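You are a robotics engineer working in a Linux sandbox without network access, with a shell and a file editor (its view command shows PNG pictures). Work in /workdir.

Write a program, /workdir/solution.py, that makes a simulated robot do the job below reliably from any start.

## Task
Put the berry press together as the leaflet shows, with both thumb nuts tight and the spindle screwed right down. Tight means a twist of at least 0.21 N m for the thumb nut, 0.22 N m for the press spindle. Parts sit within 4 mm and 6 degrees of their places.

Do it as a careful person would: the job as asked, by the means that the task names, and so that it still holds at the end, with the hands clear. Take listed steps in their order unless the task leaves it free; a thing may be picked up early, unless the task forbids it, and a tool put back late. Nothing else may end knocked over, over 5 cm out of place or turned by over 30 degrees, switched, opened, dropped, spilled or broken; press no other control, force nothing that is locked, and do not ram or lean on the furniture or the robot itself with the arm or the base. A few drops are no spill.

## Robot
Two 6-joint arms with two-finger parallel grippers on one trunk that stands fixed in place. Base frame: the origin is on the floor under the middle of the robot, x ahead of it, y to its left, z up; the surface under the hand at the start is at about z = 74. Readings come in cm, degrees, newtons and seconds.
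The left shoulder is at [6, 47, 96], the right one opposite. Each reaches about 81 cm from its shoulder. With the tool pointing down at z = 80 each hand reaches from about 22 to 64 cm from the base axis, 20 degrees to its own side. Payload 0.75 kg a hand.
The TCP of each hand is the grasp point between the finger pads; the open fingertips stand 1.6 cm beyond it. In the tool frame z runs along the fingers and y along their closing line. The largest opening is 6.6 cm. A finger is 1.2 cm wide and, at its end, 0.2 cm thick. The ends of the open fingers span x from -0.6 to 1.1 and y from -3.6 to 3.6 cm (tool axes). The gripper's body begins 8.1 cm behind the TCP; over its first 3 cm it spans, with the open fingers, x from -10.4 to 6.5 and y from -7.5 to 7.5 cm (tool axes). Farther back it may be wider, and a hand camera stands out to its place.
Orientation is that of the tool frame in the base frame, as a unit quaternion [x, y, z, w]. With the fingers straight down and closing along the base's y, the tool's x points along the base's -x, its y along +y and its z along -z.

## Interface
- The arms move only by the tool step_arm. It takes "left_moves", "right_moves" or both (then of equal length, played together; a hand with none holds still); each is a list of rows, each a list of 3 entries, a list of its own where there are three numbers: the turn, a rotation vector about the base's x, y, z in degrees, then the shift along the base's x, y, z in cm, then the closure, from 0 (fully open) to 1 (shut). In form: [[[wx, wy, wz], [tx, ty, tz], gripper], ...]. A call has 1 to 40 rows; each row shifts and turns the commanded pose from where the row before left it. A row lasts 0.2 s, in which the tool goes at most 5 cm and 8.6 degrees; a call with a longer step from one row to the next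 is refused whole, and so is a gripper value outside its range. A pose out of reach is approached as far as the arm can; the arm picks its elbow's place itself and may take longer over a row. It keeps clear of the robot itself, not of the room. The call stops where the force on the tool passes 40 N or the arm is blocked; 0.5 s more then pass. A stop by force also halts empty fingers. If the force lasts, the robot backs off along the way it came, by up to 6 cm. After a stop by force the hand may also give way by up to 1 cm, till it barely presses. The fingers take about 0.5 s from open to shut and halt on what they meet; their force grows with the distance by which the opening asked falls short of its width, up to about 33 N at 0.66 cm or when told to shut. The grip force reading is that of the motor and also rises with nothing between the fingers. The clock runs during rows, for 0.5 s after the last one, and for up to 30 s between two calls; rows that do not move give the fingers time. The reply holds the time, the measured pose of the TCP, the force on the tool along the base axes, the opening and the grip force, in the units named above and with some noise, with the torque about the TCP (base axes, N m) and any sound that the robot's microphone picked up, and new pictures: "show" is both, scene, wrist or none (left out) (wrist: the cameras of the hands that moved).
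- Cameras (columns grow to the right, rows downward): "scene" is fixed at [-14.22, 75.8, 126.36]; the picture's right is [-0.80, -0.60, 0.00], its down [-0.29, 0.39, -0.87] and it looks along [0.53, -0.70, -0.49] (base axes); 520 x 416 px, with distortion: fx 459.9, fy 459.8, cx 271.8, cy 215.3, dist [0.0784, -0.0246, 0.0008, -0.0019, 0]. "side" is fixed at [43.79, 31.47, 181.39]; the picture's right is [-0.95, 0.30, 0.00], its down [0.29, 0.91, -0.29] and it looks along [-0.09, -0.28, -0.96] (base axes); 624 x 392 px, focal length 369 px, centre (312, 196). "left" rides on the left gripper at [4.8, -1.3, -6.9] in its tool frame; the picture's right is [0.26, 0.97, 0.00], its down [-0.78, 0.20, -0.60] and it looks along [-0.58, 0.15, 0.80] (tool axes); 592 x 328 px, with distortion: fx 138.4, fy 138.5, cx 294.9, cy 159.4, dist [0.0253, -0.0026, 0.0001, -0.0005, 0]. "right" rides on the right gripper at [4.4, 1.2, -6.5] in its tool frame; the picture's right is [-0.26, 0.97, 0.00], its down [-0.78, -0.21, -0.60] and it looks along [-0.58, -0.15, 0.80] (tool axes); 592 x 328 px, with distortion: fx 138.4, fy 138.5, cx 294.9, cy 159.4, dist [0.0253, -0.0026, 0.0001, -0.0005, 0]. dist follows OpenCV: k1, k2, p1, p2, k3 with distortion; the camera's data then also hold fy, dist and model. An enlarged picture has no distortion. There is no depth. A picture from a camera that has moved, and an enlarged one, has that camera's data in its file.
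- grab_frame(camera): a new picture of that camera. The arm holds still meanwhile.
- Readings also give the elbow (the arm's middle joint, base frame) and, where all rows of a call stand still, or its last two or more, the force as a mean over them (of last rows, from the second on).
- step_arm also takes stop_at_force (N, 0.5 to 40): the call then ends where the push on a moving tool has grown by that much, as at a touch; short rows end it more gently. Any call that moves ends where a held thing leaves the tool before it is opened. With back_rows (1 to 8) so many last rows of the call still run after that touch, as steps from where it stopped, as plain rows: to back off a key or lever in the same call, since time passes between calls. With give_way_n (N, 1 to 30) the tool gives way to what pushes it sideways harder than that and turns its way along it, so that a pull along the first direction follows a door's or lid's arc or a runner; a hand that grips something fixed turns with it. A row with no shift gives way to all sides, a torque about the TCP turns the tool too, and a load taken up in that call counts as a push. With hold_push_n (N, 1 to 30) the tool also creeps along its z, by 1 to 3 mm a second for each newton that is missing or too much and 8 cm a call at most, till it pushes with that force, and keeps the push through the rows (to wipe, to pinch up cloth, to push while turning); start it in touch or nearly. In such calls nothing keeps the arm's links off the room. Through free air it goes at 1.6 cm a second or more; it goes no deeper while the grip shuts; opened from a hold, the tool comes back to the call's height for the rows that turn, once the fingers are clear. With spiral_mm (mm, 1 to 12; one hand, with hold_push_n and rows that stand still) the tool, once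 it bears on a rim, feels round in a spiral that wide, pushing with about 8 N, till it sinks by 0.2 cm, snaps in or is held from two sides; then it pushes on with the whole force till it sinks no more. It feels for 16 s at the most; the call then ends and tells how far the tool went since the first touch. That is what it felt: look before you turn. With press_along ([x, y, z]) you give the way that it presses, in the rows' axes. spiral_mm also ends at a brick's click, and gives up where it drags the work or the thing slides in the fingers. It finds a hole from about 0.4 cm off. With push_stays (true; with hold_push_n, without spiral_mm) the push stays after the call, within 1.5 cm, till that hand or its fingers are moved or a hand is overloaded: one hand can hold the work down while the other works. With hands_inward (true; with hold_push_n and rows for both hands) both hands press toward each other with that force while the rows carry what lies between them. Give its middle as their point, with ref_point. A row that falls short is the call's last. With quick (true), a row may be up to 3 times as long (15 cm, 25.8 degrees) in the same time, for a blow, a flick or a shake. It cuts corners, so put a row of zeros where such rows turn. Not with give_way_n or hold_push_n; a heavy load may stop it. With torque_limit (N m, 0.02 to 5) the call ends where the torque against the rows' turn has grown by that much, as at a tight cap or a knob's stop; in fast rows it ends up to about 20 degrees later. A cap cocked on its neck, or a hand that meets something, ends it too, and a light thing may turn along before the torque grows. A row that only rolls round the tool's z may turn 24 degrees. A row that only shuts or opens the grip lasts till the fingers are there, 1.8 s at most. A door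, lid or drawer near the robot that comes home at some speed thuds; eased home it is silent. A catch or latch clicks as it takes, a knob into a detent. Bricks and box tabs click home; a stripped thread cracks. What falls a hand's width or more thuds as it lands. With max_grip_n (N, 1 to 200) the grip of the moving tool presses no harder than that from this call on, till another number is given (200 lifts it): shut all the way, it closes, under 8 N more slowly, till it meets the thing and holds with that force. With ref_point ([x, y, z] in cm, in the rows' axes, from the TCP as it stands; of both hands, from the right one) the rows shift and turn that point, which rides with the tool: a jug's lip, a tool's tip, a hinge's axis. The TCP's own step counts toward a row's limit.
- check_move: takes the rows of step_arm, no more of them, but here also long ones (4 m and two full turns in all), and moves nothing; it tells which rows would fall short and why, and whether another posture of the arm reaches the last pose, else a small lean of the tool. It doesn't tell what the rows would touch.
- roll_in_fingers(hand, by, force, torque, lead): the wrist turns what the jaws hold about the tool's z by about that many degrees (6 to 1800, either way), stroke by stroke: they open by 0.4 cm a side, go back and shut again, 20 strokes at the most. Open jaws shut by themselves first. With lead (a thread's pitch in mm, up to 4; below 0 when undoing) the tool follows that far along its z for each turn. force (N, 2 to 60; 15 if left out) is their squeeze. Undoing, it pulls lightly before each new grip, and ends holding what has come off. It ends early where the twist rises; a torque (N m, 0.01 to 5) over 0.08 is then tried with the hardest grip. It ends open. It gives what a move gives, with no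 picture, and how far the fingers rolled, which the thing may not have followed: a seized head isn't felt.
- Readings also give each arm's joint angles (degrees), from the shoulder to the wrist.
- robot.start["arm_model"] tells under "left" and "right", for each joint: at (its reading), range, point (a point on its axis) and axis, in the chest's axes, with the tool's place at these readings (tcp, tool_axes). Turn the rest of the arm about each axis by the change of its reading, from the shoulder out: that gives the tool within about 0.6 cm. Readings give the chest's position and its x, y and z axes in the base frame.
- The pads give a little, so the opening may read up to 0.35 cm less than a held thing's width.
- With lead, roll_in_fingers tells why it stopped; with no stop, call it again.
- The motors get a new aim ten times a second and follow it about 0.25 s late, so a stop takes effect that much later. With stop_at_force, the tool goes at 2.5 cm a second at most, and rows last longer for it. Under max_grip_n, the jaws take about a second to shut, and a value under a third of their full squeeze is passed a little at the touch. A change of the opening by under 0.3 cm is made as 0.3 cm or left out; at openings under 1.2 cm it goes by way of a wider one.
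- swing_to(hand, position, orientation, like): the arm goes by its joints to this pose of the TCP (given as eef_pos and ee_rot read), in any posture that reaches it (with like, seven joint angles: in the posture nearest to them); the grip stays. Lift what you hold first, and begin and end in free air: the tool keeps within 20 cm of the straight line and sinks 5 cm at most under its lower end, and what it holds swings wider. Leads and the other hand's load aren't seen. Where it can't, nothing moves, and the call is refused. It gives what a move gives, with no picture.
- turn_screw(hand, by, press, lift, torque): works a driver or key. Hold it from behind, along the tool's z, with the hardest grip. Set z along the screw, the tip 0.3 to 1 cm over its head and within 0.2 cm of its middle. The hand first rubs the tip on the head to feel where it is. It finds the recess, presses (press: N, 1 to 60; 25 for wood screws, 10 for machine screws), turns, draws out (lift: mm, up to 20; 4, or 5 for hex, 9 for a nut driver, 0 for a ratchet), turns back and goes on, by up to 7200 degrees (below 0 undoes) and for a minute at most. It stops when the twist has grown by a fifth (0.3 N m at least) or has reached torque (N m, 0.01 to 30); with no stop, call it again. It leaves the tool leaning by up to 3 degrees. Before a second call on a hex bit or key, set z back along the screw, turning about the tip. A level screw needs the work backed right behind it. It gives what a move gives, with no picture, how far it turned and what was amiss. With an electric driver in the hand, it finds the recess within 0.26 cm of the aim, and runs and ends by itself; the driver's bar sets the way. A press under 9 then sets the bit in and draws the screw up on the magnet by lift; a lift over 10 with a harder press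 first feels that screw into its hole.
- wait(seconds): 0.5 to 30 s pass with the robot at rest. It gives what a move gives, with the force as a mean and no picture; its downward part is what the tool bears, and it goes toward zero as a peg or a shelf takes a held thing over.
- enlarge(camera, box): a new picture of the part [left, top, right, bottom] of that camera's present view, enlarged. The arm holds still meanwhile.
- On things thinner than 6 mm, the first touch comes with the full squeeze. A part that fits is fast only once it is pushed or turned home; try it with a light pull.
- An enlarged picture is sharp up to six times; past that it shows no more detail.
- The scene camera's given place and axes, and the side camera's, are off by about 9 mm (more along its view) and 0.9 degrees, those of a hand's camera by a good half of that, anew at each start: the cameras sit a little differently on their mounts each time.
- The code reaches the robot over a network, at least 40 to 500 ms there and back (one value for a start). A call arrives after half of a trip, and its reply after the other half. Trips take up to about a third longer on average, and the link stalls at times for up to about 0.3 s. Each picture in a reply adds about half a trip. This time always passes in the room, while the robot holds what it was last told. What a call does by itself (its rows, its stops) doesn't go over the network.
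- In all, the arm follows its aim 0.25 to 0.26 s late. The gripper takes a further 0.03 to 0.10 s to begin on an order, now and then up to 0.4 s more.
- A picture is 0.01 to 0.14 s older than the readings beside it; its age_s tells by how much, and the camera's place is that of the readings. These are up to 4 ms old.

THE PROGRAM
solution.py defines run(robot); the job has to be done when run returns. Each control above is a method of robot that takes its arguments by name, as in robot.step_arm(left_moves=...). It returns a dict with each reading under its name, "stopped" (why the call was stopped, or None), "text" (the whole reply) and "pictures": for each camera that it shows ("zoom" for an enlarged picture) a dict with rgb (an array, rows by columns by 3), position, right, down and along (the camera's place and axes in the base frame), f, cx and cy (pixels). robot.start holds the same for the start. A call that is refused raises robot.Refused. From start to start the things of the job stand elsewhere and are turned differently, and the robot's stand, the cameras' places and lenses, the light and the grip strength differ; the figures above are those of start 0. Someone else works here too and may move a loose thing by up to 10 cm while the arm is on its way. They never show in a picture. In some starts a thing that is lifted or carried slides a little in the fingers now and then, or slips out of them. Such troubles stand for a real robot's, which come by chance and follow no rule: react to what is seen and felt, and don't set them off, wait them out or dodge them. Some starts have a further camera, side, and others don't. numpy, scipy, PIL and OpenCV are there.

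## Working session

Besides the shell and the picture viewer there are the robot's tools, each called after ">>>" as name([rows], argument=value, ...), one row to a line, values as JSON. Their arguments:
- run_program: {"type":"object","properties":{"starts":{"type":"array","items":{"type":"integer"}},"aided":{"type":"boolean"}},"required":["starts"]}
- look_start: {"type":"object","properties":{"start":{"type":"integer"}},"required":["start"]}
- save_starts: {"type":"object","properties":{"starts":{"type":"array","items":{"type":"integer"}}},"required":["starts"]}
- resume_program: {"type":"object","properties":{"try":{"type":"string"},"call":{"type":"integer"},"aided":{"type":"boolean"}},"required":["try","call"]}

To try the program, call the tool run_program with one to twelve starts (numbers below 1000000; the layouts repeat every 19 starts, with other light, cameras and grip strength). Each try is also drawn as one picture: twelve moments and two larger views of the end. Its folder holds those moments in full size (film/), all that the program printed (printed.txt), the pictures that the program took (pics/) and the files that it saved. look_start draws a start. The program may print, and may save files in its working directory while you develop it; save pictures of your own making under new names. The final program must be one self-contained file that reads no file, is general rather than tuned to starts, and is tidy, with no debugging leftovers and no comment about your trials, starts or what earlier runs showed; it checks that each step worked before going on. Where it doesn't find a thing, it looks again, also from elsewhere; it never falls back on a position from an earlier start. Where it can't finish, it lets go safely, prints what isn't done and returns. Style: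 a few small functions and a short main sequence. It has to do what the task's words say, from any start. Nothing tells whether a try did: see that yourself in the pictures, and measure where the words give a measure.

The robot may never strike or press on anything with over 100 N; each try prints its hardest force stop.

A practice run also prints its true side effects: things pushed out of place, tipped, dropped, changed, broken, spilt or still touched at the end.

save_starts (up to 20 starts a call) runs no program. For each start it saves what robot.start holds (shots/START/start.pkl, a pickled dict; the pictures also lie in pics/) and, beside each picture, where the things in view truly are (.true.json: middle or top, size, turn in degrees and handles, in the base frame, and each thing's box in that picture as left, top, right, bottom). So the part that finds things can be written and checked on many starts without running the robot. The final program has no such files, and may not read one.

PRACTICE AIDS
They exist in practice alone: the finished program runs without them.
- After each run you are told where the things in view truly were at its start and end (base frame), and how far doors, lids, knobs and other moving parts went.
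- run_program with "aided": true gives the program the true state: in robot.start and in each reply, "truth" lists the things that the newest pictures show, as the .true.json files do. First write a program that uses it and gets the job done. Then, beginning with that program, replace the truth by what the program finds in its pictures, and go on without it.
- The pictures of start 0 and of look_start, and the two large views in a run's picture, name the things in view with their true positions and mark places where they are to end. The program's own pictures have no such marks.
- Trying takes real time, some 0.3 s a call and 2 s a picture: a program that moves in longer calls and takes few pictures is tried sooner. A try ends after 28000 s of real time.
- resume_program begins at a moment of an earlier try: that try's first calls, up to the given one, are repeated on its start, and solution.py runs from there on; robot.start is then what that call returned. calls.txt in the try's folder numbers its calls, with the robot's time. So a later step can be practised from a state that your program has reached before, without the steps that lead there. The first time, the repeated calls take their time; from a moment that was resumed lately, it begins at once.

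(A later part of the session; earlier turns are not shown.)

```bash
cd /workdir/dev; cat see.py
```

```text
from plan import *
from scipy.linalg import block_diag


# ------------------------------------------------------------------ seeing

def best_step(view, edges, frame, slopes, doubt, rounds=4, count=1500):
    """Searches, from coarse to fine, for the errors that bring edges onto the picture's.

    The edges move by `slopes @ errors` in the frame's axes; `doubt` is the errors' covariance."""
    root = np.linalg.cholesky(doubt + 1e-9 * np.eye(len(doubt)))
    if len(edges.point) < 8:
        return np.zeros(len(doubt))
    thin = Edges(*(x[::1 + len(edges.point) // 250] for x in edges))
    sway = norm(view.pull(thin.point, view.across(thin.point, thin.along), frame) @ slopes @ root, axis=1).mean()
    pool, size = np.zeros((1, len(doubt))), 1.3
    for _ in range(rounds):
        draws = np.vstack([pool, pool[RNG.integers(len(pool), size=count)] + size * RNG.standard_normal((count, len(doubt)))])
        steps = draws @ (slopes @ root).T
        slack = max(2, 2 ** round(np.log2(0.5 * size * sway + 1e-9)))
        scores = view.rate(thin, frame @ motion(steps) @ inv(frame), slack)
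        seen = np.linalg.pinv(slopes @ root, 1e-3) @ steps.T
        pool = seen.T[np.argsort(-scores * np.exp(-(seen ** 2).sum(0) / 150))[:25]]
        size *= 0.45
    return root @ pool[0]


TINTS = dict(  # log (red / green), log (blue / green) and log green, each less the board's
    floor=[(0, 0, 0), (0, 0, -0.5), (-0.41, 0.04, 0.25), (-0.41, 0.04, -0.3), (-0.14, 0.01, -0.1), (-0.28, 0.03, 0), (-0.2, 0.15, -1.2)],
    blue=[(-0.38, 0.31, 0.2), (-0.3, 0.25, -0.4)], steel=[(-0.23, 0.18, 0.6), (-0.17, 0.13, 0.1), (-0.12, 0.09, -0.3)],
    beech=[(-0.2, -0.02, 0.7), (-0.1, -0.08, 0.55), (-0.02, -0.13, 0.25), (0.03, -0.18, -0.1)],
    oak=[(0.1, -0.29, -0.1), (0.06, -0.22, 0.3), (0, -0.15, 0.5)], brass=[(-0.25, -0.1, 0.8), (-0.23, -0.2, 0.7), (-0.15, -0.38, 0.6), (0, -0.55, 0.3), (0.05, -0.6, -0.2)])
TINTS['bright'] = TINTS['steel']
TILTS = np.array([shift()] + [turn(axis, sign * angle) for angle in (12, 25, 40, 55) for sign in (1, -1) for axis in (0, 1)])


def tints(rgb):
    red, green, blue = np.moveaxis(np.log(np.clip(rgb, 0, 255) + 5), -1, 0)
    return np.stack([red - green, blue - green, green], -1)


def dropped(kind, turns, places):
    """Poses with these turns that have the part's middle over these places and touch the floor."""
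    poses = turns.copy()
    poses[:, :3, 3] = np.c_[places, np.zeros(len(places))] - turns[:, :3, :3] @ kind.model.middle
    points = carry(poses, kind.model.cloud[::1 + len(kind.model.cloud) // 80])
    poses[:, 2, 3] += (floor_at(points) - points[..., 2]).max(1)
    return poses, np.ptp(floor_at(points), axis=1) > 0


def distinct(kind, poses, scores, count, apart):
    """Indices of the best poses that differ from each other."""
    order, chosen = np.argsort(-scores)[:3000], []
    corners = carry(poses[order], kind.model.corners)
    while len(order) and len(chosen) < count:
        chosen.append(order[0])
        far = norm(corners - corners[0], axis=2).max(1) > apart
        order, corners = order[far], corners[far]
    return np.array(chosen, int)


def guesses(kind, view, likeness):
    """Resting poses at which a part would cover the pixels that look like it; the best first."""
    def alike(points, every=1):
        u, v = np.moveaxis(np.clip(view.project(points) + 1.5, 0, view.size + 1).astype(int), -1, 0)
        return padded[kind.stuff_of[::every], v, u].mean(-1)

    def cover(poses):
        return alike(carry(poses, kind.samples))

    padded = np.pad(likeness, ((0, 0), (1, 1), (1, 1)), constant_values=0.2)
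    places, poses = grid(np.arange(-25, 15, 0.6), np.arange(-48, 48, 0.6)), []
    for rest in kind.rests:
        upright = kind.round and abs(rest[2, 2]) > 0.99
        for T in rz(np.arange(0, 1 if upright else 360, 10)) @ rest:
            marks = (kind.samples[::7] - kind.model.middle) @ T[:3, :3].T + carry(rest, kind.model.middle) * UP
            likely = np.argsort(-alike(np.c_[places, floor_at(places)][:, None] + marks, 7))[:30]
            poses.append(dropped(kind, np.tile(T, (30, 1, 1)), places[likely])[0])
    poses = np.concatenate(poses)
    poses = poses[distinct(kind, poses, cover(poses), 12, 1.5)]
    which, tilt, x, y = grid(range(len(poses)), range(len(TILTS)), span(0.8, 0.4), span(0.8, 0.4)).T
    which, tilt = which.astype(int), tilt.astype(int)
    poses, on_edge = dropped(kind, TILTS[tilt] @ poses[which], carry(poses, [kind.model.middle])[which, 0, :2] + np.c_[x, y])
    scores = cover(poses) * np.where(tilt == 0, 1, np.where(on_edge, 0.97, 0.8))
    best = scores.reshape(-1, 25).argmax(1) + np.arange(0, len(poses), 25)
    sockets = [spot.pose for spot in SOCKETS.get(kind, [])]
    poses, scores = np.array([*poses[best], *sockets]), np.array([*scores[best], *(1.2 * cover(T) for T in sockets)])
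    best = distinct(kind, poses, scores, 60, 0.3)
    return poses[best], scores[best]


def resting_doubt(kind, pose, sideways=0.4):
    """The doubt of a part that was just found: small in height and tilt where it lies flat on one level."""
    floors = floor_at(carry(pose, kind.model.cloud))
    flat = min(norm(rest[2, :3] - pose[2, :3]) for rest in kind.rests) < 0.02 and np.ptp(floors) == 0
    return spread((sideways, sideways, 0.1 if flat else 0.3), (1.5, 1.5, 6) if flat else 7, inv(pose) @ shift(*carry(pose, kind.model.middle)))


def sliding(far):
    """The doubt of a thing that may have slid about that far."""
    return spread((far, far, 0), (0, 0, 7 * far))


def standing_parts():
    """The base, and the staves and posts in their stands."""
    return [Part(BASE, shift(), sliding(0.1)), *(Part(STAVE, slot, spread((0.04, 0.04, 0.01), 0.7)) for slot in RACK), *(Part(POST, stand, sliding(0.2)) for stand in POST_STANDS)]


def find_board(picture, table_height=74):
    """The pose of the robot's base frame in the world's, from a fixed camera."""
    view, tried = View(picture), []
    scene = GROUND + [(part.kind.model, part.pose) for part in standing_parts()]
    for x, y, yaw in grid([35, 47, 59], [-16, -4, 8], [-15, 0, 15]):
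        board = shift(x, y, table_height - TABLE_Z) @ rz(yaw)
        view.pose = inv(board) @ view.read
        edges = view.outline(scene, range(1, len(scene)), 12)
        steps = grid(span(7, 1), span(7, 1), [0], [0], [0], [-5, 0, 5])
        scores = view.rate(edges, motion(steps), 8)
        tried += [(scores[k], board @ motion(steps[k])) for k in np.argsort(-scores)[:2]]
    found = []
    for _, board in sorted(tried, key=lambda t: -t[0])[:6]:
        view.pose = inv(board) @ view.read
        edges = view.outline(scene, range(1, len(scene)))
        move = motion(best_step(view, edges, shift(), np.eye(6), spread(1, (0.5, 0.5, 2))))
        found.append((view.rate(edges, move[None], 2)[0], board @ move))
    board = max(found, key=lambda t: t[0])[1]
    return inv(shift(*board[:2, 3], table_height - TABLE_Z) @ rz(np.degrees(np.arctan2(board[1, 0], board[0, 0]))))


class Bench:
    """All that is believed about the hands and the parts."""

    def __init__(self, robot):
        base = find_board(robot.start['pictures']['scene'])
        self.hands, self.parts = [Hand(robot, side, base) for side in ('left', 'right')], standing_parts()
        self.base, self.eye = self.parts[0], Eye(robot, base)
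        self.seats = {kind: [Spot(place, rise, on=self.base, turns=ANY_WAY if kind is SPINDLE else None) for place in places] for kind, (places, rise) in SEATS.items()}

    def scene(self, view):
        """The ground, the parts and what the picture can show of the robot, as they stood for it."""
        def fingers(tool, opening):
            return [(model, tool @ shift(y=side * opening / 2)) for model, side in FINGERS]

        if view.source is self.eye:
            view.pose = self.eye.pose
            return GROUND + [(part.kind.model, part.pose) for part in self.parts] + [
                piece for hand in self.hands for piece in fingers(hand.pose, hand.opening) + hand.limbs()]
        hand = view.source
        tool, view.pose = hand.tool_at(view.joints), hand.camera_at(view.joints)
        return GROUND + [(part.kind.model, tool @ hand.hold if part is hand.load else part.pose) for part in self.parts] + fingers(tool, view.opening)

    def index(self, part):
        return len(GROUND) + self.parts.index(part)

    def landmarks(self, *without):
        """The board, its stands and the parts that lie still."""
        return [1, 2] + [self.index(part) for part in self.parts if part not in (*without, *(hand.load for hand in self.hands))]

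    def riders(self, part):
        """A part with what is seated on it."""
        return [other for other in self.parts if other is part or other.seat and other.seat.on is part]

    def fingertips(self):
        return len(GROUND) + len(self.parts) + np.arange(2)

    def adjust(self, thing, step):
        thing.stray = thing.stray + step
        if thing in self.hands:
            thing.errors = thing.errors + step
        elif thing is self.eye:
            thing.pose = thing.pose @ motion(step)
        else:
            move = thing.pose @ motion(step) @ inv(thing.pose)
            for part in self.riders(thing):
                part.pose = move @ part.pose
        for hand in self.hands:
            if hand.load is thing:
                hand.hold = hand.hold @ motion(step)
            hand.carry_load()

    def equations(self, view, wanted, things, reach):
        """For each edge point: how it moves with the things' steps, how far it is off (both in units of its noise), and a weight."""
        edges = view.outline(self.scene(view), wanted)
        if not len(edges.point):
            return np.zeros((0, sum(len(thing.stray) for thing in things) + 2))
        across, miss, weight = view.match(edges, round(reach * max(1, view.f[0] / 300)))
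        columns = []
        for thing in things:
            if thing in self.hands:
                carried = np.isin(edges.thing, [*self.fingertips(), thing.load and self.index(thing.load)])[:, None]
                columns.append(carried * view.pull(edges.point, across, thing.pose) @ thing.slopes(thing.tool_at)
                               - (thing is view.source) * view.pull(edges.point, across, view.pose) @ thing.slopes(thing.camera_at))
            elif thing is self.eye:
                columns.append(-view.pull(edges.point, across, view.pose) * (thing is view.source))
            else:
                columns.append(np.isin(edges.thing, [*map(self.index, self.riders(thing))])[:, None] * view.pull(edges.point, across, thing.pose))
        noise = np.hypot(0.35, 0.025 * view.f[0] / norm(edges.point - view.pose[:3, 3], axis=1))
        found, expected = np.bincount(edges.thing, weight)[edges.thing], np.bincount(edges.thing)[edges.thing]
        return np.c_[np.c_[np.hstack(columns), miss] / noise[:, None], weight / (1 + found / 40) * np.clip(5 * found / expected - 0.5, 0, 1)]

    def refine(self, views, wanted, things, reaches=(4, 3, 2)):
        """Least squares: adjusts the things till the wanted edges lie on the pictures'. Returns the doubts that remain."""
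        prior = inv(block_diag(*(thing.doubt + 1e-8 * np.eye(len(thing.stray)) for thing in things)))
        ends = np.cumsum([len(thing.stray) for thing in things])
        blocks = [slice(end - len(thing.stray), end) for thing, end in zip(things, ends)]
        for reach in reaches:
            rows = np.vstack([self.equations(view, wanted, things, reach) for view in views])
            J, miss, step = rows[:, :-2], rows[:, -2], np.zeros(len(prior))
            for width in (reach, 2, 1.5, 1.5):
                weight = rows[:, -1] / (1 + ((miss - J @ step) / (1.5 * width)) ** 2) ** 2
                certainty = prior + J.T * weight @ J
                step = np.linalg.solve(certainty, J.T * weight @ miss - prior @ np.concatenate([thing.stray for thing in things]))
            for thing, block in zip(things, blocks):
                self.adjust(thing, step[block])
        doubt = inv(certainty)
        return [doubt[block, block] for block in blocks]

    def settle(self, views, wanted, things, reaches=(4, 3, 2)):
        """Refines, and takes the outcome as what is believed from now on."""
        for thing, doubt in zip(things, self.refine(views, wanted, things, reaches)):
            thing.doubt, thing.stray = doubt, 0 * thing.stray

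    def support(self, view, wanted):
        """The share of these things' edges that the picture bears out."""
        edges = view.outline(self.scene(view), wanted, 3)
        if not len(edges.point):
            return 0.
        _, miss, weight = view.match(edges, 4)
        tolerance = np.hypot(0.7, 0.06 * view.f[0] / norm(edges.point - view.pose[:3, 3], axis=1))
        return float(np.minimum(2 * weight, 1) @ np.exp(-0.5 * (miss / tolerance) ** 2) / (len(miss) + 8))

    def calibrate(self, views):
        """Finds how the camera sits on its hand, from the outlines of the fingers."""
        hand, view = views[0].source, views[0]
        edges = view.outline(self.scene(view), self.fingertips(), 3)
        self.adjust(hand, np.r_[np.zeros(9), best_step(view, edges, view.pose, -np.eye(6), hand.doubt[9:, 9:])])
        self.settle(views, self.fingertips(), [hand], (4, 3, 2, 2))
        return min(self.support(view, self.fingertips()) for view in views)

    def set_eye(self):
        """Finds the fixed camera's pose."""
        view, wanted = self.eye.picture(BOARD.corners), self.landmarks()
        self.adjust(self.eye, best_step(view, view.outline(self.scene(view), wanted), view.pose, -np.eye(6), self.eye.doubt, 6))
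        self.refine([view], wanted, [self.eye])
        views = [view] + [self.eye.picture(points) for points in (self.base.corners, np.vstack([part.corners for part in self.parts[1:11]]))]
        self.settle(views, wanted, [self.eye, *self.parts], (5, 3, 2, 2))
        return self.support(views[1], [self.index(self.base)])

    def localize(self, view, wanted):
        """Finds where the hand truly is, from the landmarks in a wide picture; casts wider while they aren't borne out."""
        hand, tried = view.source, []
        doubt = hand.doubt
        for attempt in range(8):
            hand.doubt = doubt + hand.first_doubt * (attempt / 6) ** 2
            edges = view.outline(self.scene(view), wanted)
            effort = (3, 600) if np.trace(hand.doubt) < 15 else (6, 3000)
            self.adjust(hand, best_step(view, edges, view.pose, -hand.slopes(hand.camera_at), hand.doubt, *effort))
            self.refine([view], wanted, [hand])
            support = self.support(view, wanted)
            tried.append((support - min(hand.stray @ np.linalg.solve(doubt, hand.stray) / 300, 0.15), support, hand.stray, hand.doubt))
            self.adjust(hand, -hand.stray)
            if tried[-1][0] > 0.4 or attempt and len(edges.point) < 100:
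                break
        _, support, step, hand.doubt = max(tried, key=lambda t: t[0])
        self.adjust(hand, step)
        return support

    def likeness(self, view, kind):
        """How much each pixel looks like each stuff of this kind of part; it counts little on known things and far from the board."""
        width, height = view.size // 4
        rays = view.rays(4 * grid(range(height), range(width))[:, ::-1] + 1.5)
        which = cast(self.scene(view), view.pose[:3, 3], rays)[2].reshape(height, width)
        x, y, _ = (view.pose[:3, 3] + rays * (1 - view.pose[2, 3]) / np.minimum(rays[:, 2:], -0.01)).T
        taken = (which > 1) | ((np.abs(x + 5) > 23) | (np.abs(y) > 52)).reshape(height, width)
        taken = cv2.resize(np.float32(taken), tuple(view.size)) > 0.3
        tint = tints(view.rgb)
        if view.f[0] == view.source.lens.f[0] and (which == 1).sum() > 60:
            view.source.board_tint = np.median(cv2.resize(tint, (width, height))[which == 1], axis=0)
        tint = np.float32((tint - view.source.board_tint) * [1, 1, 0.15])
        apart = {name: np.min([norm(tint - np.float32([r, b, 0.15 * g]), axis=2) for r, b, g in shades], axis=0) for name, shades in TINTS.items()}
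        nearest = np.min(list(apart.values()), axis=0)
        likes = (np.clip(0.5 + (apart['floor'] - apart[stuff]) / 0.08, 0, 1) * np.clip(1.5 - (apart[stuff] - nearest) / 0.06, 0, 1) for stuff in kind.stuffs)
        return np.array([cv2.GaussianBlur(np.where(taken, 0.2, like), (0, 0), view.f[0] / 150) for like in likes])

    def try_pose(self, views, kind, pose):
        """A part fitted from this pose on, and how well the last of the pictures bears it out."""
        part = Part(kind, pose, resting_doubt(kind, pose))
        self.parts.append(part)
        self.track(views[-1], part)
        self.refine(views, [self.index(part)], [part], (3, 2, 2))
        part.stray = np.zeros(6)
        return self.support(views[-1], [self.index(part)]), self.parts.pop()

    def identify(self, view, kind):
        """The best fit of a part of this kind to what no known thing accounts for in the picture."""
        poses, covers = guesses(kind, view, self.likeness(view, kind))
        if covers[0] < 0.5:
            return 0, None
        nudges, scores = motion(grid(*[span(0.4, 0.2)] * 3, [0], [0], [0])), []
        for pose, cover in zip(poses, covers):
            edges = view.outline(GROUND[:2] + [(kind.model, pose)], [2], 6)
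            scores.append(cover * view.rate(edges, nudges, 4).max())
        fits = [(self.try_pose([view], kind, poses[k]), covers[k]) for k in np.argsort(scores)[-6:]]
        return max(((support * min(cover + 0.2, 1), part) for (support, part), cover in fits), key=lambda fit: fit[0])

    def cloud(self, *without):
        """Points on all that stands in the way, with the front edge of the robot's own platform."""
        platform = carry(self.hands[0].base, grid([18], np.arange(-60, 60, 1.), [77.5, 83.5]))
        return np.vstack([STANDS.cloud, platform] + [carry(part.pose, part.kind.model.cloud) for part in self.parts if part not in without])

    def track(self, view, part):
        edges = view.outline(self.scene(view), [*map(self.index, self.riders(part))])
        self.adjust(part, best_step(view, edges, part.pose, np.eye(6), part.doubt, 3, 600))

    def look(self, hand, part=None, also=np.zeros((0, 3))):
        """Corrects the hand and the parts from a wide picture and an enlarged one of a part; tells how well that part is borne out."""
        views = [hand.picture()]
        if self.base.doubt[0, 0] > 0.2 ** 2:
            self.track(views[0], self.base)
        self.bearing = self.localize(views[0], self.landmarks(part))
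        if part:
            views += [camera.picture(np.vstack([part.corners, also])) for camera in (hand, self.eye)]
            self.track(views[1], part)
        for other in self.parts:
            other.loosen(sliding(0.01))
        self.settle(views, self.landmarks(part) + ([self.index(part)] if part else []), [hand, self.eye, *self.parts])
        return self.support(views[1], [self.index(part)]) if part else views[0]

    def search(self, hand, kinds):
        """Looks for a part of each of these kinds that isn't known yet."""
        wide = self.look(hand)
        for kind in kinds:
            quality, part = self.identify(wide, kind)
            if quality > 0.3:
                close = hand.picture(part.middle + 1.3 * (part.corners - part.middle))
                quality, part = self.identify(close, kind)
                if quality > 0.42:
                    self.parts.append(part)
```

```bash
cd /workdir/dev; cat act.py lab.py lab2.py e4.py e5.py offl.py offl2.py offl3.py dbg.py; cat ../lg.sh ../lm.sh ../m.sh
```

```text
from see import *


# ------------------------------------------------------------------ handling

def travel(bench, hand, joints):
    hand.follow(route(hand, joints, bench.cloud(hand.load)))


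def park(bench, hand):
    travel(bench, hand, np.array([0, -5, 90, 0, 80, 0.]))


def take_turn(bench, hand):
    """Gets the other hand out of the way."""
    other, = (h for h in bench.hands if h is not hand)
    if norm(other.read - [0, -5, 90, 0, 80, 0]) > 10:
        park(bench, other)


def get_bearings(bench, hand):
    """Calibrates the hand's camera on its fingers and finds the board from there."""
    views = [hand.picture()]
    bench.calibrate(views)
    for opening in (1.5, 3.5):
        hand.open_to(opening)
        views.append(hand.picture(carry(hand.pose, grid([-1, 1.5], [-2.5, 2.5], [-3, 2]))))
    bench.calibrate(views)
    hand.open_to(WIDEST)
    bench.look(hand)
    return bench.bearing


def missing(bench):
    return [kind for kind in (HOOP, BEAM, RAM, POST, STAVE, SPINDLE, NUT) for _ in range(len(bench.seats[kind]) - sum(part.kind is kind for part in bench.parts))]


def survey(bench, targets):
    """Looks from one place after another till all parts are known."""
    for target in targets:
        if missing(bench):
            hand = min(bench.hands, key=lambda hand: norm(carry(hand.base, hand.shoulder) - target))
            joints = viewpoint(hand, target, 30, bench.cloud())
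            if joints is not None:
                take_turn(bench, hand)
                travel(bench, hand, joints)
                bench.search(hand, missing(bench))
    return not missing(bench)


LOOKOUTS = [(-12, 18, 0), (-9, -14, 0), (-12, -28, 0), (4, -30, 0), (-14, -5, 0), (-8, -40, 0), (-8, 40, 0), (5, 25, 0)]


def grip(hand, part, hop):
    """Shuts the fingers on the part, which centres and squares it between them."""
    hand.open_to(0, part.pose @ hop.grasp)
    if abs(hand.opening - hop.width + 0.15) > 0.35:
        return False
    pinch = shift(PAD_X, 0, 1)
    x, _, z, _, swing, _ = gap(shift(), inv(hand.pose @ pinch) @ part.pose @ hop.grasp @ pinch)
    hand.load, hand.hold, part.doubt = part, pinch @ shift(x, 0, z) @ ry(swing) @ inv(hop.grasp @ pinch), 0
    part.loosen(spread((0.15, 0.05, 0.15), (2, 2, 1.5), inv(hand.hold) @ pinch))
    hand.carry_load()
    return True


def take(bench, part, hop):
    hand, kind, socket = hop.hand, part.kind, part.socket()

    def tool(back=0):
        return backed(part.pose @ hop.grasp, back)

    height = hover_height(kind, part.pose, tool())
    take_turn(bench, hand)
    travel(bench, hand, hand.joints_for(tool(height + 2)))
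    part.loosen(spread(0.05 if socket else 0.3, 1))
    if bench.look(hand, part) < 0.35:
        return False
    hand.open_to(hop.width + PLAY)
    hand.move(tool(height), 0.25)
    bench.look(hand, part)
    hand.move(tool(), 0.25, pace=0.8)
    if not grip(hand, part, hop):
        return False
    hand.follow(hand.line(shift(z=(socket.rise if socket else 0) + 2) @ hand.pose, pace=0.8))
    return True


def watch_load(bench, hand, hop):
    """Finds how the load lies in the fingers, and where its spot is."""
    mouth = carry(shift(z=hop.spot.rise) @ hop.spot.pose @ hop.turn, hand.load.kind.model.corners * [1.3, 1.3, 0])
    hand.load.loosen(spread((0.1, 0.02, 0.1), (0.7, 2, 0.5), inv(hand.hold) @ shift(PAD_X, 0, 1)))
    return bench.look(hand, hand.load, mouth)


def height_over(part, spot):
    """How far the highest edge of a part's foot is over its spot."""
    foot = part.kind.model.corners * [0.85, 0.85, 0] * (not part.kind.round)
    return (carry(part.pose, foot)[:, 2] - carry(spot.pose, foot)[:, 2]).max()


def sink(hand, depth, step):
    """Goes straight down in steps, so short that it never presses hard, till it is there or the load is held up."""
    top = hand.pose
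    while (before := top[2, 3] - hand.pose[2, 3]) < depth - 0.1:
        wanted = min(step, max(depth - before, 0.5))
        hand.follow(hand.line(shift(z=-before - wanted) @ top, pace=0.5), free=False)
        if top[2, 3] - hand.pose[2, 3] - before < 0.35 * wanted:
            break


def engage(bench, hop):
    """Brings the load's foot into the mouth of its spot; where it lands on the rim, lifts it and aims anew."""
    hand, part, spot = hop.hand, hop.hand.load, hop.spot

    def tool(height, aside=(0, 0)):
        return shift(*aside, spot.rise + height) @ spot.pose @ hop.turn @ inv(hand.hold)

    travel(bench, hand, hand.joints_for(tool(5)))
    watch_load(bench, hand, hop)
    for attempt in range(8):
        hand.move(tool(1.2), 0.3)
        watch_load(bench, hand, hop)
        aside = RNG.standard_normal(2) * 0.03 * min(attempt, 4)
        hand.follow(hand.line(tool(0.6, aside), tool(-0.45, aside), pace=0.4), free=False)
        sink(hand, min(height_over(part, spot) - spot.rise + 1.1, 1), 0.6)
        bench.base.loosen(sliding(0.1))
        watch_load(bench, hand, hop)
        if height_over(part, spot) < max(spot.rise - 0.65, 0.3) or part.kind in (NUT, SPINDLE):
            return True
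        hand.follow(hand.line(shift(z=1.5) @ hand.pose, pace=0.5), free=False)
    return False


def lower(bench, hop):
    hand, part = hop.hand, hop.hand.load
    if not engage(bench, hop):
        return False
    sink(hand, height_over(part, hop.spot) + 0.2, np.clip(hop.spot.rise / 5, 0.8, 2))
    bench.base.loosen(sliding(0.15))
    return height_over(part, hop.spot) < 0.5


def let_go(bench, hop):
    hand, part = hop.hand, hop.hand.load
    hand.open_to(hop.width + PLAY)
    hand.load = None
    hand.follow(hand.line(backed(hand.pose, hover_height(part.kind, part.pose, hand.pose)), pace=0.8))
    hand.open_to(WIDEST)
    part.pose, part.doubt = hop.spot.pose @ hop.turn, 0
    part.loosen(spread((0.1, 0.1, 0.3), 2))
    return bench.look(hand, part)
from act import *
import pickle,time,os,sys,functools,traceback
np.set_printoptions(precision=2,suppress=True,linewidth=220)
KINDS={k.name:k for k in [*SEATS,BASE]}; KIND={'oak stave':STAVE,'basket hoop':HOOP,'press ram':RAM,'hollow post':POST,'press beam':BEAM,'thumb nut':NUT,'press spindle':SPINDLE}
BASES={0:(45,7),7:(45,7),10:(45,7),1:(45,2),11:(45,2),2:(50,-8),3:(40,-8),15:(40,-8),4:(40,2),5:(40,2),8:(40,2),6:(55,-3),9:(45,-13),16:(45,-13),12:(45,-3),13:(45,-3),14:(55,2),17:(55,2),18:(45,-8)}
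class L: n=0; t=0; truth=[]; robot=None; bench=None; k=0; f=None; start=0; last={}
def log(*a):
    if L.f is None: L.f=open('log.txt','a')
    print(f'[{L.n} {L.t:.0f}s]',*a,file=L.f,flush=True)
class Rec:
    def __init__(s,robot):
        s.r=robot; s.start=robot.start; s.Refused=robot.Refused; L.robot=s; L.truth=robot.start.get('truth',[])
        L.start=int(os.getcwd().split('start')[-1])
    def __getattr__(s,n):
        f=getattr(s.r,n)
        def g(**k):
            r=f(**k); L.n+=1; L.t=r.get('t',L.t); L.truth=r.get('truth') or L.truth
            if 't' in r: L.last=r
            if r.get('stopped'): log('STOPPED',r['stopped'])
            for line in r.get('text','').split('\n'):
                if 'sound' in line.lower() or 'heard' in line.lower(): log('SOUND',line)
            return r
        return g
def true_of(part):
    T=L.truth['things'] if isinstance(L.truth,dict) else L.truth
    c=[(np.array(t['centre'])-[*BASES[L.start%19],75.2]-part.middle,t) for t in T if KIND.get(t['name']) is part.kind and 'centre' in t]
    if not c: return ''
    d,t=min(c,key=lambda x:norm(x[0])); return f"true-est {d} tilt {t['tilt']} yaw {t['yaw']}"
class Pk(pickle.Pickler):
    def persistent_id(s,o):
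        if isinstance(o,Kind): return ('kind',o.name)
        if o is L.robot and o is not None: return ('robot',)
class Up(pickle.Unpickler):
    def persistent_load(s,p): return KINDS[p[1]] if p[0]=='kind' else L.robot
    def find_class(s,m,n): return globals()[n] if n in globals() and not m.startswith(('numpy','scipy')) else super().find_class(m,n)
class Box: pass
def dump(o,name):
    mod=sys.modules.setdefault(Bench.__module__,Box())
    for c in (Bench,Eye,Hand,Part,View,Spot,Hop,Edges): setattr(mod,c.__name__,c)
    with open(name,'wb') as f: Pk(f).dump(o)
def load(name): return Up(open(name,'rb')).load()
def checkpoint(bench,*more): dump((L.n,bench,*more),f'ck{L.n}.pkl'); log('CHECKPOINT')
def draw(bench,view,wanted=None,s=1):
    sc=bench.scene(view); e=view.outline(sc,wanted if wanted is not None else range(1,len(GROUND)+len(bench.parts)+2),4)
    im=cv2.resize(np.clip(view.rgb,0,255).astype(np.uint8),None,fx=s,fy=s,interpolation=cv2.INTER_CUBIC)
    if len(e.point):
        _,miss,w=view.match(e,4)
        for p,m,ww in zip((view.project(e.point)+.5)*s-.5,miss,w):
            cv2.circle(im,(int(round(p[0])),int(round(p[1]))),1 if s>1 or view.f[0]>200 else 0,(0,255,0) if abs(m)<max(1.2,view.f[0]/250) and ww>.3 else (255,0,0),-1)
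    return im
def wrap(owner,name,after=None,before=None):
    f=globals()[name] if owner is None else getattr(owner,name)
    @functools.wraps(f)
    def g(*a,**k):
        pre=before(*a,**k) if before else None
        r=f(*a,**k)
        if after: after(r,pre,*a,**k)
        return r
    if owner is None: globals()[name]=g
    else: setattr(owner,name,g)
SEEN=[]
def snap(bench,tag=''):
    os.makedirs('ov',exist_ok=True)
    if SEEN:
        im=np.hstack([cv2.resize(x,(x.shape[1]*328//x.shape[0],328),interpolation=cv2.INTER_AREA) for x in (draw(bench,v) for v in SEEN[-3:])]); cv2.putText(im,f'{L.n} {tag}',(5,322),0,.5,(255,255,0),1)
        cv2.imwrite(f'ov/{L.n:04d}.jpg',im[...,::-1])
    SEEN.clear()
def slim(v):
    import copy
    w=copy.copy(v); w.maps={}; w.rgb=np.clip(v.rgb+.5,0,255).astype(np.uint8); return w
def keep(bench,views,*more):
    os.makedirs('st',exist_ok=True)
    for h in (*bench.hands,bench.eye): h.lens.rgb=None; h.lens.valid=None
    dump((bench,[slim(v) for v in views],*more),f'st/{L.n:04d}.pkl')
def restore(name):
    b,views,*more=load(name)
    for v in views: v.rgb=v.rgb.astype(np.float32)
    return (b,views,*more)
def instrument():
    for c in Hand,Eye: wrap(c,'picture',lambda r,pre,*a,**k:SEEN.append(r))
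    wrap(Bench,'set_eye',lambda r,pre,b:(log(f'eye q{r:.2f}',gap(pre,b.eye.pose),gap(shift(),b.base.pose)),keep(b,SEEN[-3:]),snap(b)),lambda b:b.eye.pose)
    def looked(r,pre,b,hand,part=None,*a,**k):
        if not part: r=0
        log(f'look {hand.side[0]} b{b.bearing:.2f} q{r:.2f} hand',gap(pre[0],hand.pose),*([part.kind.name,gap(pre[1],part.pose),'at',part.middle,f'lean {lean(part.pose):.1f}',true_of(part)] if part else []),'base',gap(shift(),b.base.pose)[[0,1,5]])
        keep(b,SEEN[-3:],b.parts.index(part) if part else None); snap(b,f'q{r:.2f}')
    wrap(Bench,'look',looked,lambda b,hand,part=None,*a,**k:(hand.pose,part.pose if part else None))
    def ident(r,pre,b,view,kind):
        if r[1] is None or view.f[0]<139: return
        log(f'identify {kind.name} q{r[0]:.2f}',r[1].middle,f'lean {lean(r[1].pose):.0f}',true_of(r[1])); keep(b,[view],kind)
        b.parts.append(r[1]); os.makedirs('ov',exist_ok=True); cv2.imwrite(f'ov/{L.n:04d}i.jpg',draw(b,view,[b.index(r[1])])[...,::-1]); b.parts.pop()
    wrap(Bench,'identify',ident)
    wrap(Bench,'localize',lambda r,pre,b,v,w:log(f'localize q{r:.2f}',gap(pre,v.source.pose)) if r<.4 else 0,lambda b,v,w:v.source.pose)
    wrap(None,'get_bearings',lambda r,pre,b,h:(log(f'bearings q{r:.2f}',h.errors),snap(b)))
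    def fol(r,pre,h,path,*a,**k):
        log(f'  follow {len(path)} miss',gap(h.tool_at(path[-1]),h.pose),'F',h.force.round(1),'M',h.torque,'lead',h.lead[1:3],*(['foot',h.load.pose[:3,3]] if h.load else []))
    wrap(Hand,'follow',fol)
    wrap(Hand,'open_to',lambda r,pre,h,o,*a,**k:log(f'  open {o:.2f} -> {h.opening} F{L.last[h.side+"_grasp_force"]}',gap(pre,h.pose)),lambda h,*a,**k:h.pose)
    def planned(r,pre,hands,part,seat,cloud):
        log('PLAN',part.kind.name,part.middle,*((r.hand.side,r.width,f'tilt {180-lean(part.pose@r.grasp):.0f}>{180-lean((r.spot.pose@r.turn)@r.grasp):.0f} to',(r.spot.pose@r.turn)[:3,3],r.hand.joints_for((r.spot.pose@r.turn)@r.grasp).round()) if r else ['NONE']))
    wrap(None,'plan',planned)
def resume(robot,path):
    Rec(robot); L.n,*r=load('/workdir/runs/'+path); return r
def guarded(f):
    @functools.wraps(f)
    def g(robot):
        instrument()
        try: f(robot)
        except SystemExit: pass
        except Exception: t=traceback.format_exc(); log(t); print('CRASH',t[-350:])
    return g
def swing(hand,centre,angle,drop,pace=5,**o):
    n=int(np.ceil(abs(angle)/pace)); s=np.arange(1,n+1)/n
    P=np.array([shift(*centre)@shift(z=-drop*k)@rz(angle*k)@shift(*-centre)@hand.pose for k in s])
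    return hand.follow(hand.joints_for(P),free=False,**o)
def shot(bench,pts,tag):
    v=bench.eye.picture(pts); os.makedirs('ov',exist_ok=True); cv2.imwrite(f'ov/{L.n:04d}e.jpg',cv2.putText(np.clip(v.rgb,0,255).astype(np.uint8),tag,(5,20),0,.6,(255,0,0),2)[...,::-1]); SEEN.clear()
def place(bench,kind,k,keep=False):
    seat=bench.seats[kind][k]
    part=min((p for p in bench.parts if p.kind is kind and not p.seat),key=lambda p:norm(p.middle))
    for n in range(3):
        hop=plan(bench.hands,part,seat,bench.cloud(part))
        if hop is None: raise SystemExit
        if not take(bench,part,hop): print('take failed'); raise SystemExit
        if keep and hop.spot is seat: checkpoint(bench,hop); return
        ok=lower(bench,hop); log('LOWERED',ok)
        if not ok: raise SystemExit
        let_go(bench,hop)
        if hop.spot is seat: break
    part.seat=seat; checkpoint(bench)
@guarded
def run(robot):
    bench=Bench(Rec(robot))
    for hand in bench.hands: get_bearings(bench,hand)
    for hand in bench.hands: park(bench,hand)
    bench.set_eye()
    survey(bench,LOOKOUTS); checkpoint(bench)
    p=[p for p in bench.parts if p.kind is BEAM][0]; p.pose=shift(*p.middle[:2])@rz(np.degrees(np.arctan2(p.pose[1,0],p.pose[0,0]))); p.loosen(spread(.3,1))
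    for kind,k in (POST,1),(POST,0),(BEAM,0): place(bench,kind,k)
    place(bench,NUT,1,True)
@guarded
def run(robot):
    bench,hop,rel,a0=resume(robot,'024_start15/ck466.pkl'); L.n=517; hand=hop.hand; spot=hop.spot
    def yaw():
        L.robot.grab_frame(camera='right'); T=L.truth['things'] if isinstance(L.truth,dict) else L.truth
        return [t['yaw'] for t in T if t['name'] in ('thumb nut','press beam') and t['centre'][2]>85]
    hand.note(L.robot.wait(seconds=.5),False); P=hand.pose; q=hand.read.copy()
    def go(a,step,**o):
        A=np.arange(gap(P,hand.pose)[5],a,step)+step
        return hand.follow(hand.joints_for(np.array([shift(*P[:3,3])@rz(x)@shift(*-P[:3,3])@P for x in A])),free=False,**o)
    for lim,step in (.15,2.5),(.25,2.5),(.15,5),(.25,5),(.15,8),(.35,2.5):
        s=go(-80,-step,torque_limit=lim); log('T',lim,step,bool(s),f'{gap(P,hand.pose)[5]:.1f}',hand.torque[2],yaw())
        go(0,8); log('back',yaw())
    r=L.robot.roll_in_fingers(hand='right',by=120,torque=.3,lead=1.5); hand.note(r,False); log([l for l in r['text'].split('\n') if not l.startswith(('left_','right_','chest','t:'))],yaw(),hand.read-q)
import pickle,json,glob,time,sys
from plan import *
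np.set_printoptions(precision=1,suppress=True,linewidth=200)
B={0:(45,7),7:(45,7),10:(45,7),1:(45,2),11:(45,2),2:(50,-8),3:(40,-8),15:(40,-8),4:(40,2),5:(40,2),8:(40,2),6:(55,-3),9:(45,-13),16:(45,-13),12:(45,-3),13:(45,-3),14:(55,2),17:(55,2),18:(45,-8)}
KIND={'oak stave':STAVE,'basket hoop':HOOP,'press ram':RAM,'hollow post':POST,'press beam':BEAM,'thumb nut':NUT,'press spindle':SPINDLE}
def truth(s):
    T={}
    for f in glob.glob(f'/workdir/shots/{s}/pics/*.true.json'):
        for t in json.load(open(f))['things']: T[tuple(t['centre'])]=t
    return list(T.values())
if __name__=='__main__':
  for s in range(19):
    print(s,B[s],'; '.join(f"{t['name'].split()[1]} {np.array(t['centre'])-[*B[s],75.2]} y{t['yaw']:.0f} t{t['tilt']}" for t in truth(s) if KIND[t['name']] not in(STAVE,POST)))
import os; os.environ['OMP_NUM_THREADS']=os.environ['OPENBLAS_NUM_THREADS']='1'
from offl import *
from see import *
class Fake:
    def __init__(s,n): s.start=pickle.load(open(f'/workdir/shots/{n}/start.pkl','rb'))
def parts_of(s):
    out=[Part(BASE,shift(),0)]
    for t in truth(s):
        k=KIND[t['name']]; c=np.array(t['centre'])-[*B[s],75.2]; R=rz(t['yaw']+(90 if k in(HOOP,BEAM) else 0))
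        if k is SPINDLE and t['tilt']: R=R@rx(t['tilt'])
        elif t['tilt']: R=(rx(t['tilt']*-np.sign(c[1])) if abs(c[1])>38 else ry(-t['tilt']))@R
        out.append(Part(k,shift(*c)@R@shift(*-k.model.middle),0))
    return out
def bench_of(s):
    b=Bench.__new__(Bench); base=shift(-B[s][0],-B[s][1],-75.2); b.hands=[Hand(Fake(s),h,base) for h in('left','right')]; b.parts=parts_of(s); b.base=b.parts[0]
    b.seats={kind: [Spot(place, rise, on=b.base, turns=ANY_WAY if kind is SPINDLE else None) for place in places] for kind, (places, rise) in SEATS.items()}
    return b
if __name__=='__main__':
 only=[a for a in sys.argv[1:] if not a.isdigit()]
 for s in (int(a) for a in sys.argv[1:] if a.isdigit()):
    t0=time.time(); b=bench_of(s); line=f'{s} {B[s]}'
    for kind,seats in b.seats.items():
        if not only or kind.name in only: line+=f' {kind.name.upper()}:'
        for n in range(30 if not only or kind.name in only else 0):
            goals=[x for x in seats if not any(p.seat is x for p in b.parts)]; parts=[p for p in b.parts if p.kind is kind and not p.seat]
            if not goals: break
            if kind is BEAM and lean(parts[0].pose)>60: goals=free_places(BEAM,BEAM.grounded(ry(40)),b.cloud(*parts),0)
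            hop=plan(b,parts,goals)
            if hop is None: line+=f' NONE{[seats.index(g) for g in goals if g in seats]}'; break
            part=hop.part; u,v=part.pose@hop.grasp,(hop.spot.pose@hop.turn)@hop.grasp; q=hop.hand.joints_for(v)
            line+=f" {hop.hand.side[0].upper()}{hop.width*10:.0f}/{180-lean(u):.0f}"+(f">{180-lean(v):.0f}" if abs(lean(u)-lean(v))>3 else '')+(f"e{q[2]:.0f}" if q[2]<36 else '')+(f"p{q[4]:.0f}" if q[4]<25 else '')
            part.pose=(hop.spot.pose@hop.turn)
            if hop.spot in seats: part.seat=hop.spot; line+=f'#{seats.index(hop.spot)}'
            elif hop.spot in goals: part.pose=shift(*part.middle[:2])@rz(np.degrees(np.arctan2(-part.pose[0,1],part.pose[1,1])))
        for x,p in zip([x for x in seats if not any(p.seat is x for p in b.parts)],[p for p in b.parts if p.kind is kind and not p.seat]): p.seat,p.pose=x,x.pose
    print(line,f'{time.time()-t0:.0f}s',flush=True)
from offl2 import *
for s in (0,1,2,3,4,6,9,12,14,18):
    base=shift(-B[s][0],-B[s][1],-75.2); hands=[Hand(Fake(s),h,base) for h in('left','right')]; print(B[s])
    for up in(0,0.9):
      line=''
      for k,seat in enumerate(SEATS[STAVE]):
        line+=f' |{k}'
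        for h in hands:
            c=grasp_costs(h,STAVE,shift(z=up)@seat.pose,1.8-up,FIXED.cloud).min(1)+STAVE.costs; g=c.argmin()
            if np.isfinite(c[g]): line+=f" {h.side[0].upper()}{'w' if STAVE.widths[g]>2 else 't'}{180-lean(STAVE.grasps[g]):.0f}:{c[g]:.1f}"
      print(line)
from see import *
import pickle
np.set_printoptions(precision=2,suppress=True,linewidth=200)
def draw(bench,view,wanted=None,s=2,scene=None):
    sc=scene or bench.scene(view); e=view.outline(sc,wanted if wanted is not None else range(1,len(sc)-2),3)
    im=cv2.resize(np.clip(view.rgb,0,255).astype(np.uint8),None,fx=s,fy=s,interpolation=cv2.INTER_CUBIC)
    if len(e.point):
        _,miss,w=view.match(e,4)
        for p,m,ww in zip((view.project(e.point)+.5)*s-.5,miss,w):
            cv2.circle(im,(int(round(p[0])),int(round(p[1]))),1 if s>1 else 0,(0,255,0) if abs(m)<1.2 and ww>.3 else (255,0,0),-1)
    return im
#!/bin/bash
# lg.sh run from to : compact log
awk -v a=$2 -v b=$3 '{n=substr($1,2)+0; if(n>=a&&n<=b)print}' runs/$1/log.txt | sed 's/ M \[[^]]*\]//; s/  */ /g; s/\[ /[/g; s/ \]/]/g; s/ hand \[[^]]*\]//; s/ lead \[[^]]*\]//; s/\(miss \[[^ ]* [^ ]* [^ ]*\)[^]]*/\1/; s/ [0-9]*s\]/]/; s/\([^0-9]\)0\./\1./g; s/follow/f/' | grep -v ' open ' | cut -c1-200
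#!/bin/bash
# lm.sh run from to : log with torques
awk -v a=$2 -v b=$3 '{n=substr($1,2)+0; if(n>=a&&n<=b)print}' runs/$1/log.txt | sed 's/  */ /g; s/\[ /[/g; s/ \]/]/g; s/ hand \[[^]]*\]//; s/ lead \[[^]]*\]//; s/ [0-9]*s\]/]/; s/\([^0-9]\)0\./\1./g; s/follow/f/; s/ \[[^]]*\] at / at /' | cut -c1-220
#!/bin/bash
# m.sh run pattern cols [scale] : montage of overlays
python - "$@" <<'P'
import sys,glob,cv2; sys.path.insert(0,'/workdir/dev'); from ld import mont
fs=[]
for p in sys.argv[2].split(','): fs+=sorted(glob.glob(f'/workdir/runs/{sys.argv[1]}/ov/{p.zfill(4) if p.isdigit() else p}.jpg'))
print([f.split('/')[-1][:-4] for f in fs]); mont([cv2.imread(f) for f in fs],int(sys.argv[3]),rgb=False,s=float(sys.argv[4]) if len(sys.argv)>4 else 1)
P
```

View /workdir/start0/pics/000_scene.png

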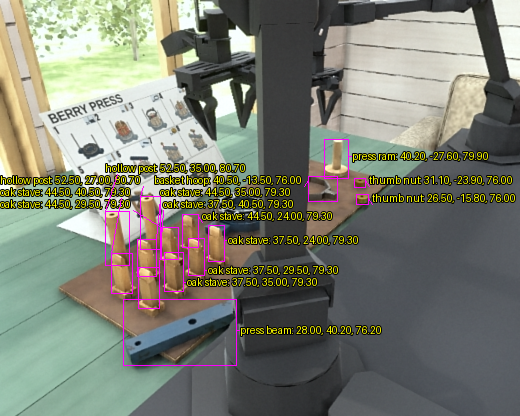

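```bash
cd /workdir/dev; python offl.py; ls ../runs; ls ../shots; nproc; free -m
```

```text
0 (45, 7) hoop [ -4.5 -20.5   0.8] y-90 t0; ram [ -4.8 -34.6   4.7] y-151 t0; beam [-17.   33.2   1. ] y-112 t0; nut [-18.5 -22.8   0.8] y-111 t0; nut [-13.9 -30.9   0.8] y178 t0; spindle [  9.  -27.5   1.1] y-4 t90
1 (45, 2) hoop [ -4.5 -20.5   0.8] y-90 t0; ram [ -7.8 -32.8   4.7] y46 t0; beam [-14.8   2.3   1. ] y-93 t0; nut [-20.  -14.4   0.1] y88 t53; nut [-20.4 -32.8  -0.2] y-88 t22; spindle [  1.2 -31.6   1.1] y161 t90
2 (50, -8) hoop [ -4.5 -20.5   0.8] y-90 t0; ram [ -9.2 -41.    4.3] y-100 t23; beam [-16.9  19.7   1. ] y-81 t0; nut [-20.1 -18.4  -0.1] y-56 t24; nut [-11.9 -31.9   0.8] y164 t0; spindle [  7.2 -30.2   1.1] y89 t90
3 (40, -8) hoop [ -4.5 -20.5   0.8] y-90 t0; ram [ -7.6 -32.2   4.7] y7 t0; beam [-17.3  18.2   1. ] y81 t0; nut [-16.4 -13.7   0.8] y96 t0; nut [-17.7 -32.4   0.8] y-139 t0; spindle [ 10.2 -28.7   1.1] y-113 t90
4 (40, 2) hoop [ -4.5 -20.5   0.8] y-90 t0; ram [ -6.  -34.8   4.7] y-143 t0; beam [-17.4  23.9   1. ] y100 t0; nut [-20.3 -17.2   0.1] y-91 t90; nut [-18.9 -32.3   0.8] y-13 t0; spindle [  5.  -33.    3.7] y-90 t0
5 (40, 2) hoop [ -4.5 -20.5   0.8] y-90 t0; ram [-11.4 -38.7   4.7] y64 t0; beam [-12.4  29.7   1. ] y95 t0; nut [-20.6 -19.1   0.1] y81 t90; nut [-12.6 -29.4   0.8] y-18 t0; spindle [  0.6 -28.9   1.1] y36 t90
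6 (55, -3) hoop [-10.4 -41.2   0.5] y82 t9; ram [-18.2  -4.1   4.7] y176 t0; beam [-18.   33.7   1. ] y105 t0; nut [-20.1 -17.5  -0.2] y155 t25; nut [ -9.4 -28.9   0.8] y-95 t0; spindle [  5.  -33.    3.7] y-90 t0
7 (45, 7) hoop [ -4.5 -20.5   0.8] y-90 t0; ram [-17.7 -41.    4.3] y-119 t24; beam [-10.2  40.    0.7] y172 t18; nut [-16.1 -15.5   0.8] y-132 t0; nut [-12.7 -29.9   0.8] y45 t0; spindle [  6.7 -30.7   1.1] y-147 t90
8 (40, 2) hoop [ -6.7 -21.3   0.8] y176 t0; ram [-15.6 -41.    4.3] y-169 t23; beam [-15.  25.   1.] y-90 t0; nut [-20.  -30.    0.1] y54 t50; nut [ -4.4 -34.6   0.8] y156 t0; spindle [  5.  -33.    3.7] y-90 t0
9 (45, -13) hoop [ -4.5 -20.5   0.8] y-90 t0; ram [  8.4 -37.8   4.7] y125 t0; beam [-6.5 41.3 -0.2] y4 t0; nut [-20.  -16.1   0.1] y92 t56; nut [-15.5 -30.    0.8] y-90 t0; spindle [  2.7 -30.7   1.1] y150 t90
10 (45, 7) hoop [ -3.9 -18.    0.8] y92 t0; ram [ -5.2 -42.2   4.1] y-94 t14; beam [-15.4  36.1   1. ] y104 t0; nut [-16.7 -11.9   0.8] y99 t0; nut [-18.4 -28.6   0.8] y-54 t0; spindle [  2.5 -31.3   1.1] y153 t90
11 (45, 2) hoop [ -4.5 -20.5   0.8] y-90 t0; ram [ -1.4 -41.8   4.1] y76 t15; beam [-7.8 40.1  0.5] y180 t32; nut [-18.7 -27.3   0.8] y-100 t0; nut [-13.1 -33.    0.8] y-141 t0; spindle [  5.  -33.    3.7] y-90 t0
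12 (45, -3) hoop [ -4.5 -20.5   0.8] y-90 t0; ram [-16.5 -37.4   4.7] y-95 t0; beam [-15.2  19.9   1. ] y-96 t0; nut [-20.1 -22.7  -0.2] y-162 t24; nut [ -5.  -29.1   0.8] y-104 t0; spindle [  5.  -33.    3.7] y-90 t0
13 (45, -3) hoop [ -4.5 -20.5   0.8] y-90 t0; ram [ -3.2 -35.1   4.7] y83 t0; beam [-16.6  16.6   1. ] y-73 t0; nut [-18.2 -30.3   0.8] y119 t0; nut [-12.9 -33.7   0.8] y31 t0; spindle [ 10.4 -31.1   1.1] y-46 t90
14 (55, 2) hoop [ -4.5 -20.5   0.8] y-90 t0; ram [ -6.9 -35.8   4.7] y150 t0; beam [-18.3  13.2   1. ] y-84 t0; nut [-20.3 -21.8  -0.2] y-93 t23; nut [-18.4 -32.5   0.8] y-132 t0; spindle [ 10.7 -29.4   1.4] y122 t112
15 (40, -8) hoop [ -4.5 -20.5   0.8] y-90 t0; ram [ -3.9 -37.2   4.7] y-173 t0; beam [-16.1  30.3   1. ] y113 t0; nut [-18.3 -20.6   0.8] y-172 t0; nut [-16.7 -34.5   0.8] y-112 t0; spindle [ 11.5 -33.6   1.1] y-145 t90
16 (45, -13) hoop [ -4.5 -20.5   0.8] y-90 t0; ram [ -4.  -33.    4.7] y-90 t0; beam [-13.3  23.3   1. ] y-90 t0; nut [-17.  -18.7   0.8] y-74 t0; nut [-15.8 -28.5   0.8] y101 t0; spindle [ 13.2 -30.4   0.2] y153 t99
17 (55, 2) hoop [ -4.5 -20.5   0.8] y-90 t0; ram [-13.1 -41.1   4.3] y-27 t21; beam [-21.4  15.6   0.4] y92 t90; nut [-20.1 -20.5   0. ] y-136 t52; nut [-16.1 -30.7   0.8] y-99 t0; spindle [  5.  -33.    3.7] y-90 t0
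18 (45, -8) hoop [ -4.5 -20.5   0.8] y-90 t0; ram [-18.6 -36.5   4.7] y178 t0; beam [-21.8  29.9   0.4] y-87 t90; nut [-20.1 -24.4  -0.1] y59 t25; nut [-11.8 -34.3   0.8] y30 t0; spindle [  1.8 -31.6   1.1] y169 t90
002_start3
003_start3
004_start1
004_start14
004_start8
005_start8
006_start8
007_start1
007_start8
008_start1
008_start8
009_start1
009_start17
009_start4
010_start14
010_start17
010_start4
010_start7
011_start1
012_start1
013_start1
013_start16
013_start3
014_start1
014_start16
014_start3
015_start3
016_start16
016_start3
017_start3
018_start3
019_start15
019_start3
020_start15
021_start15
022_start15
023_start15
024_start15
025_start15
026_start15
0
1
10
11
12
13
14
15
16
17
18
2
3
4
5
6
7
8
9
2
               total        used        free      shared  buff/cache   available
Mem:            3984         391        3491          13         325        3592
Swap:              0           0           0
```

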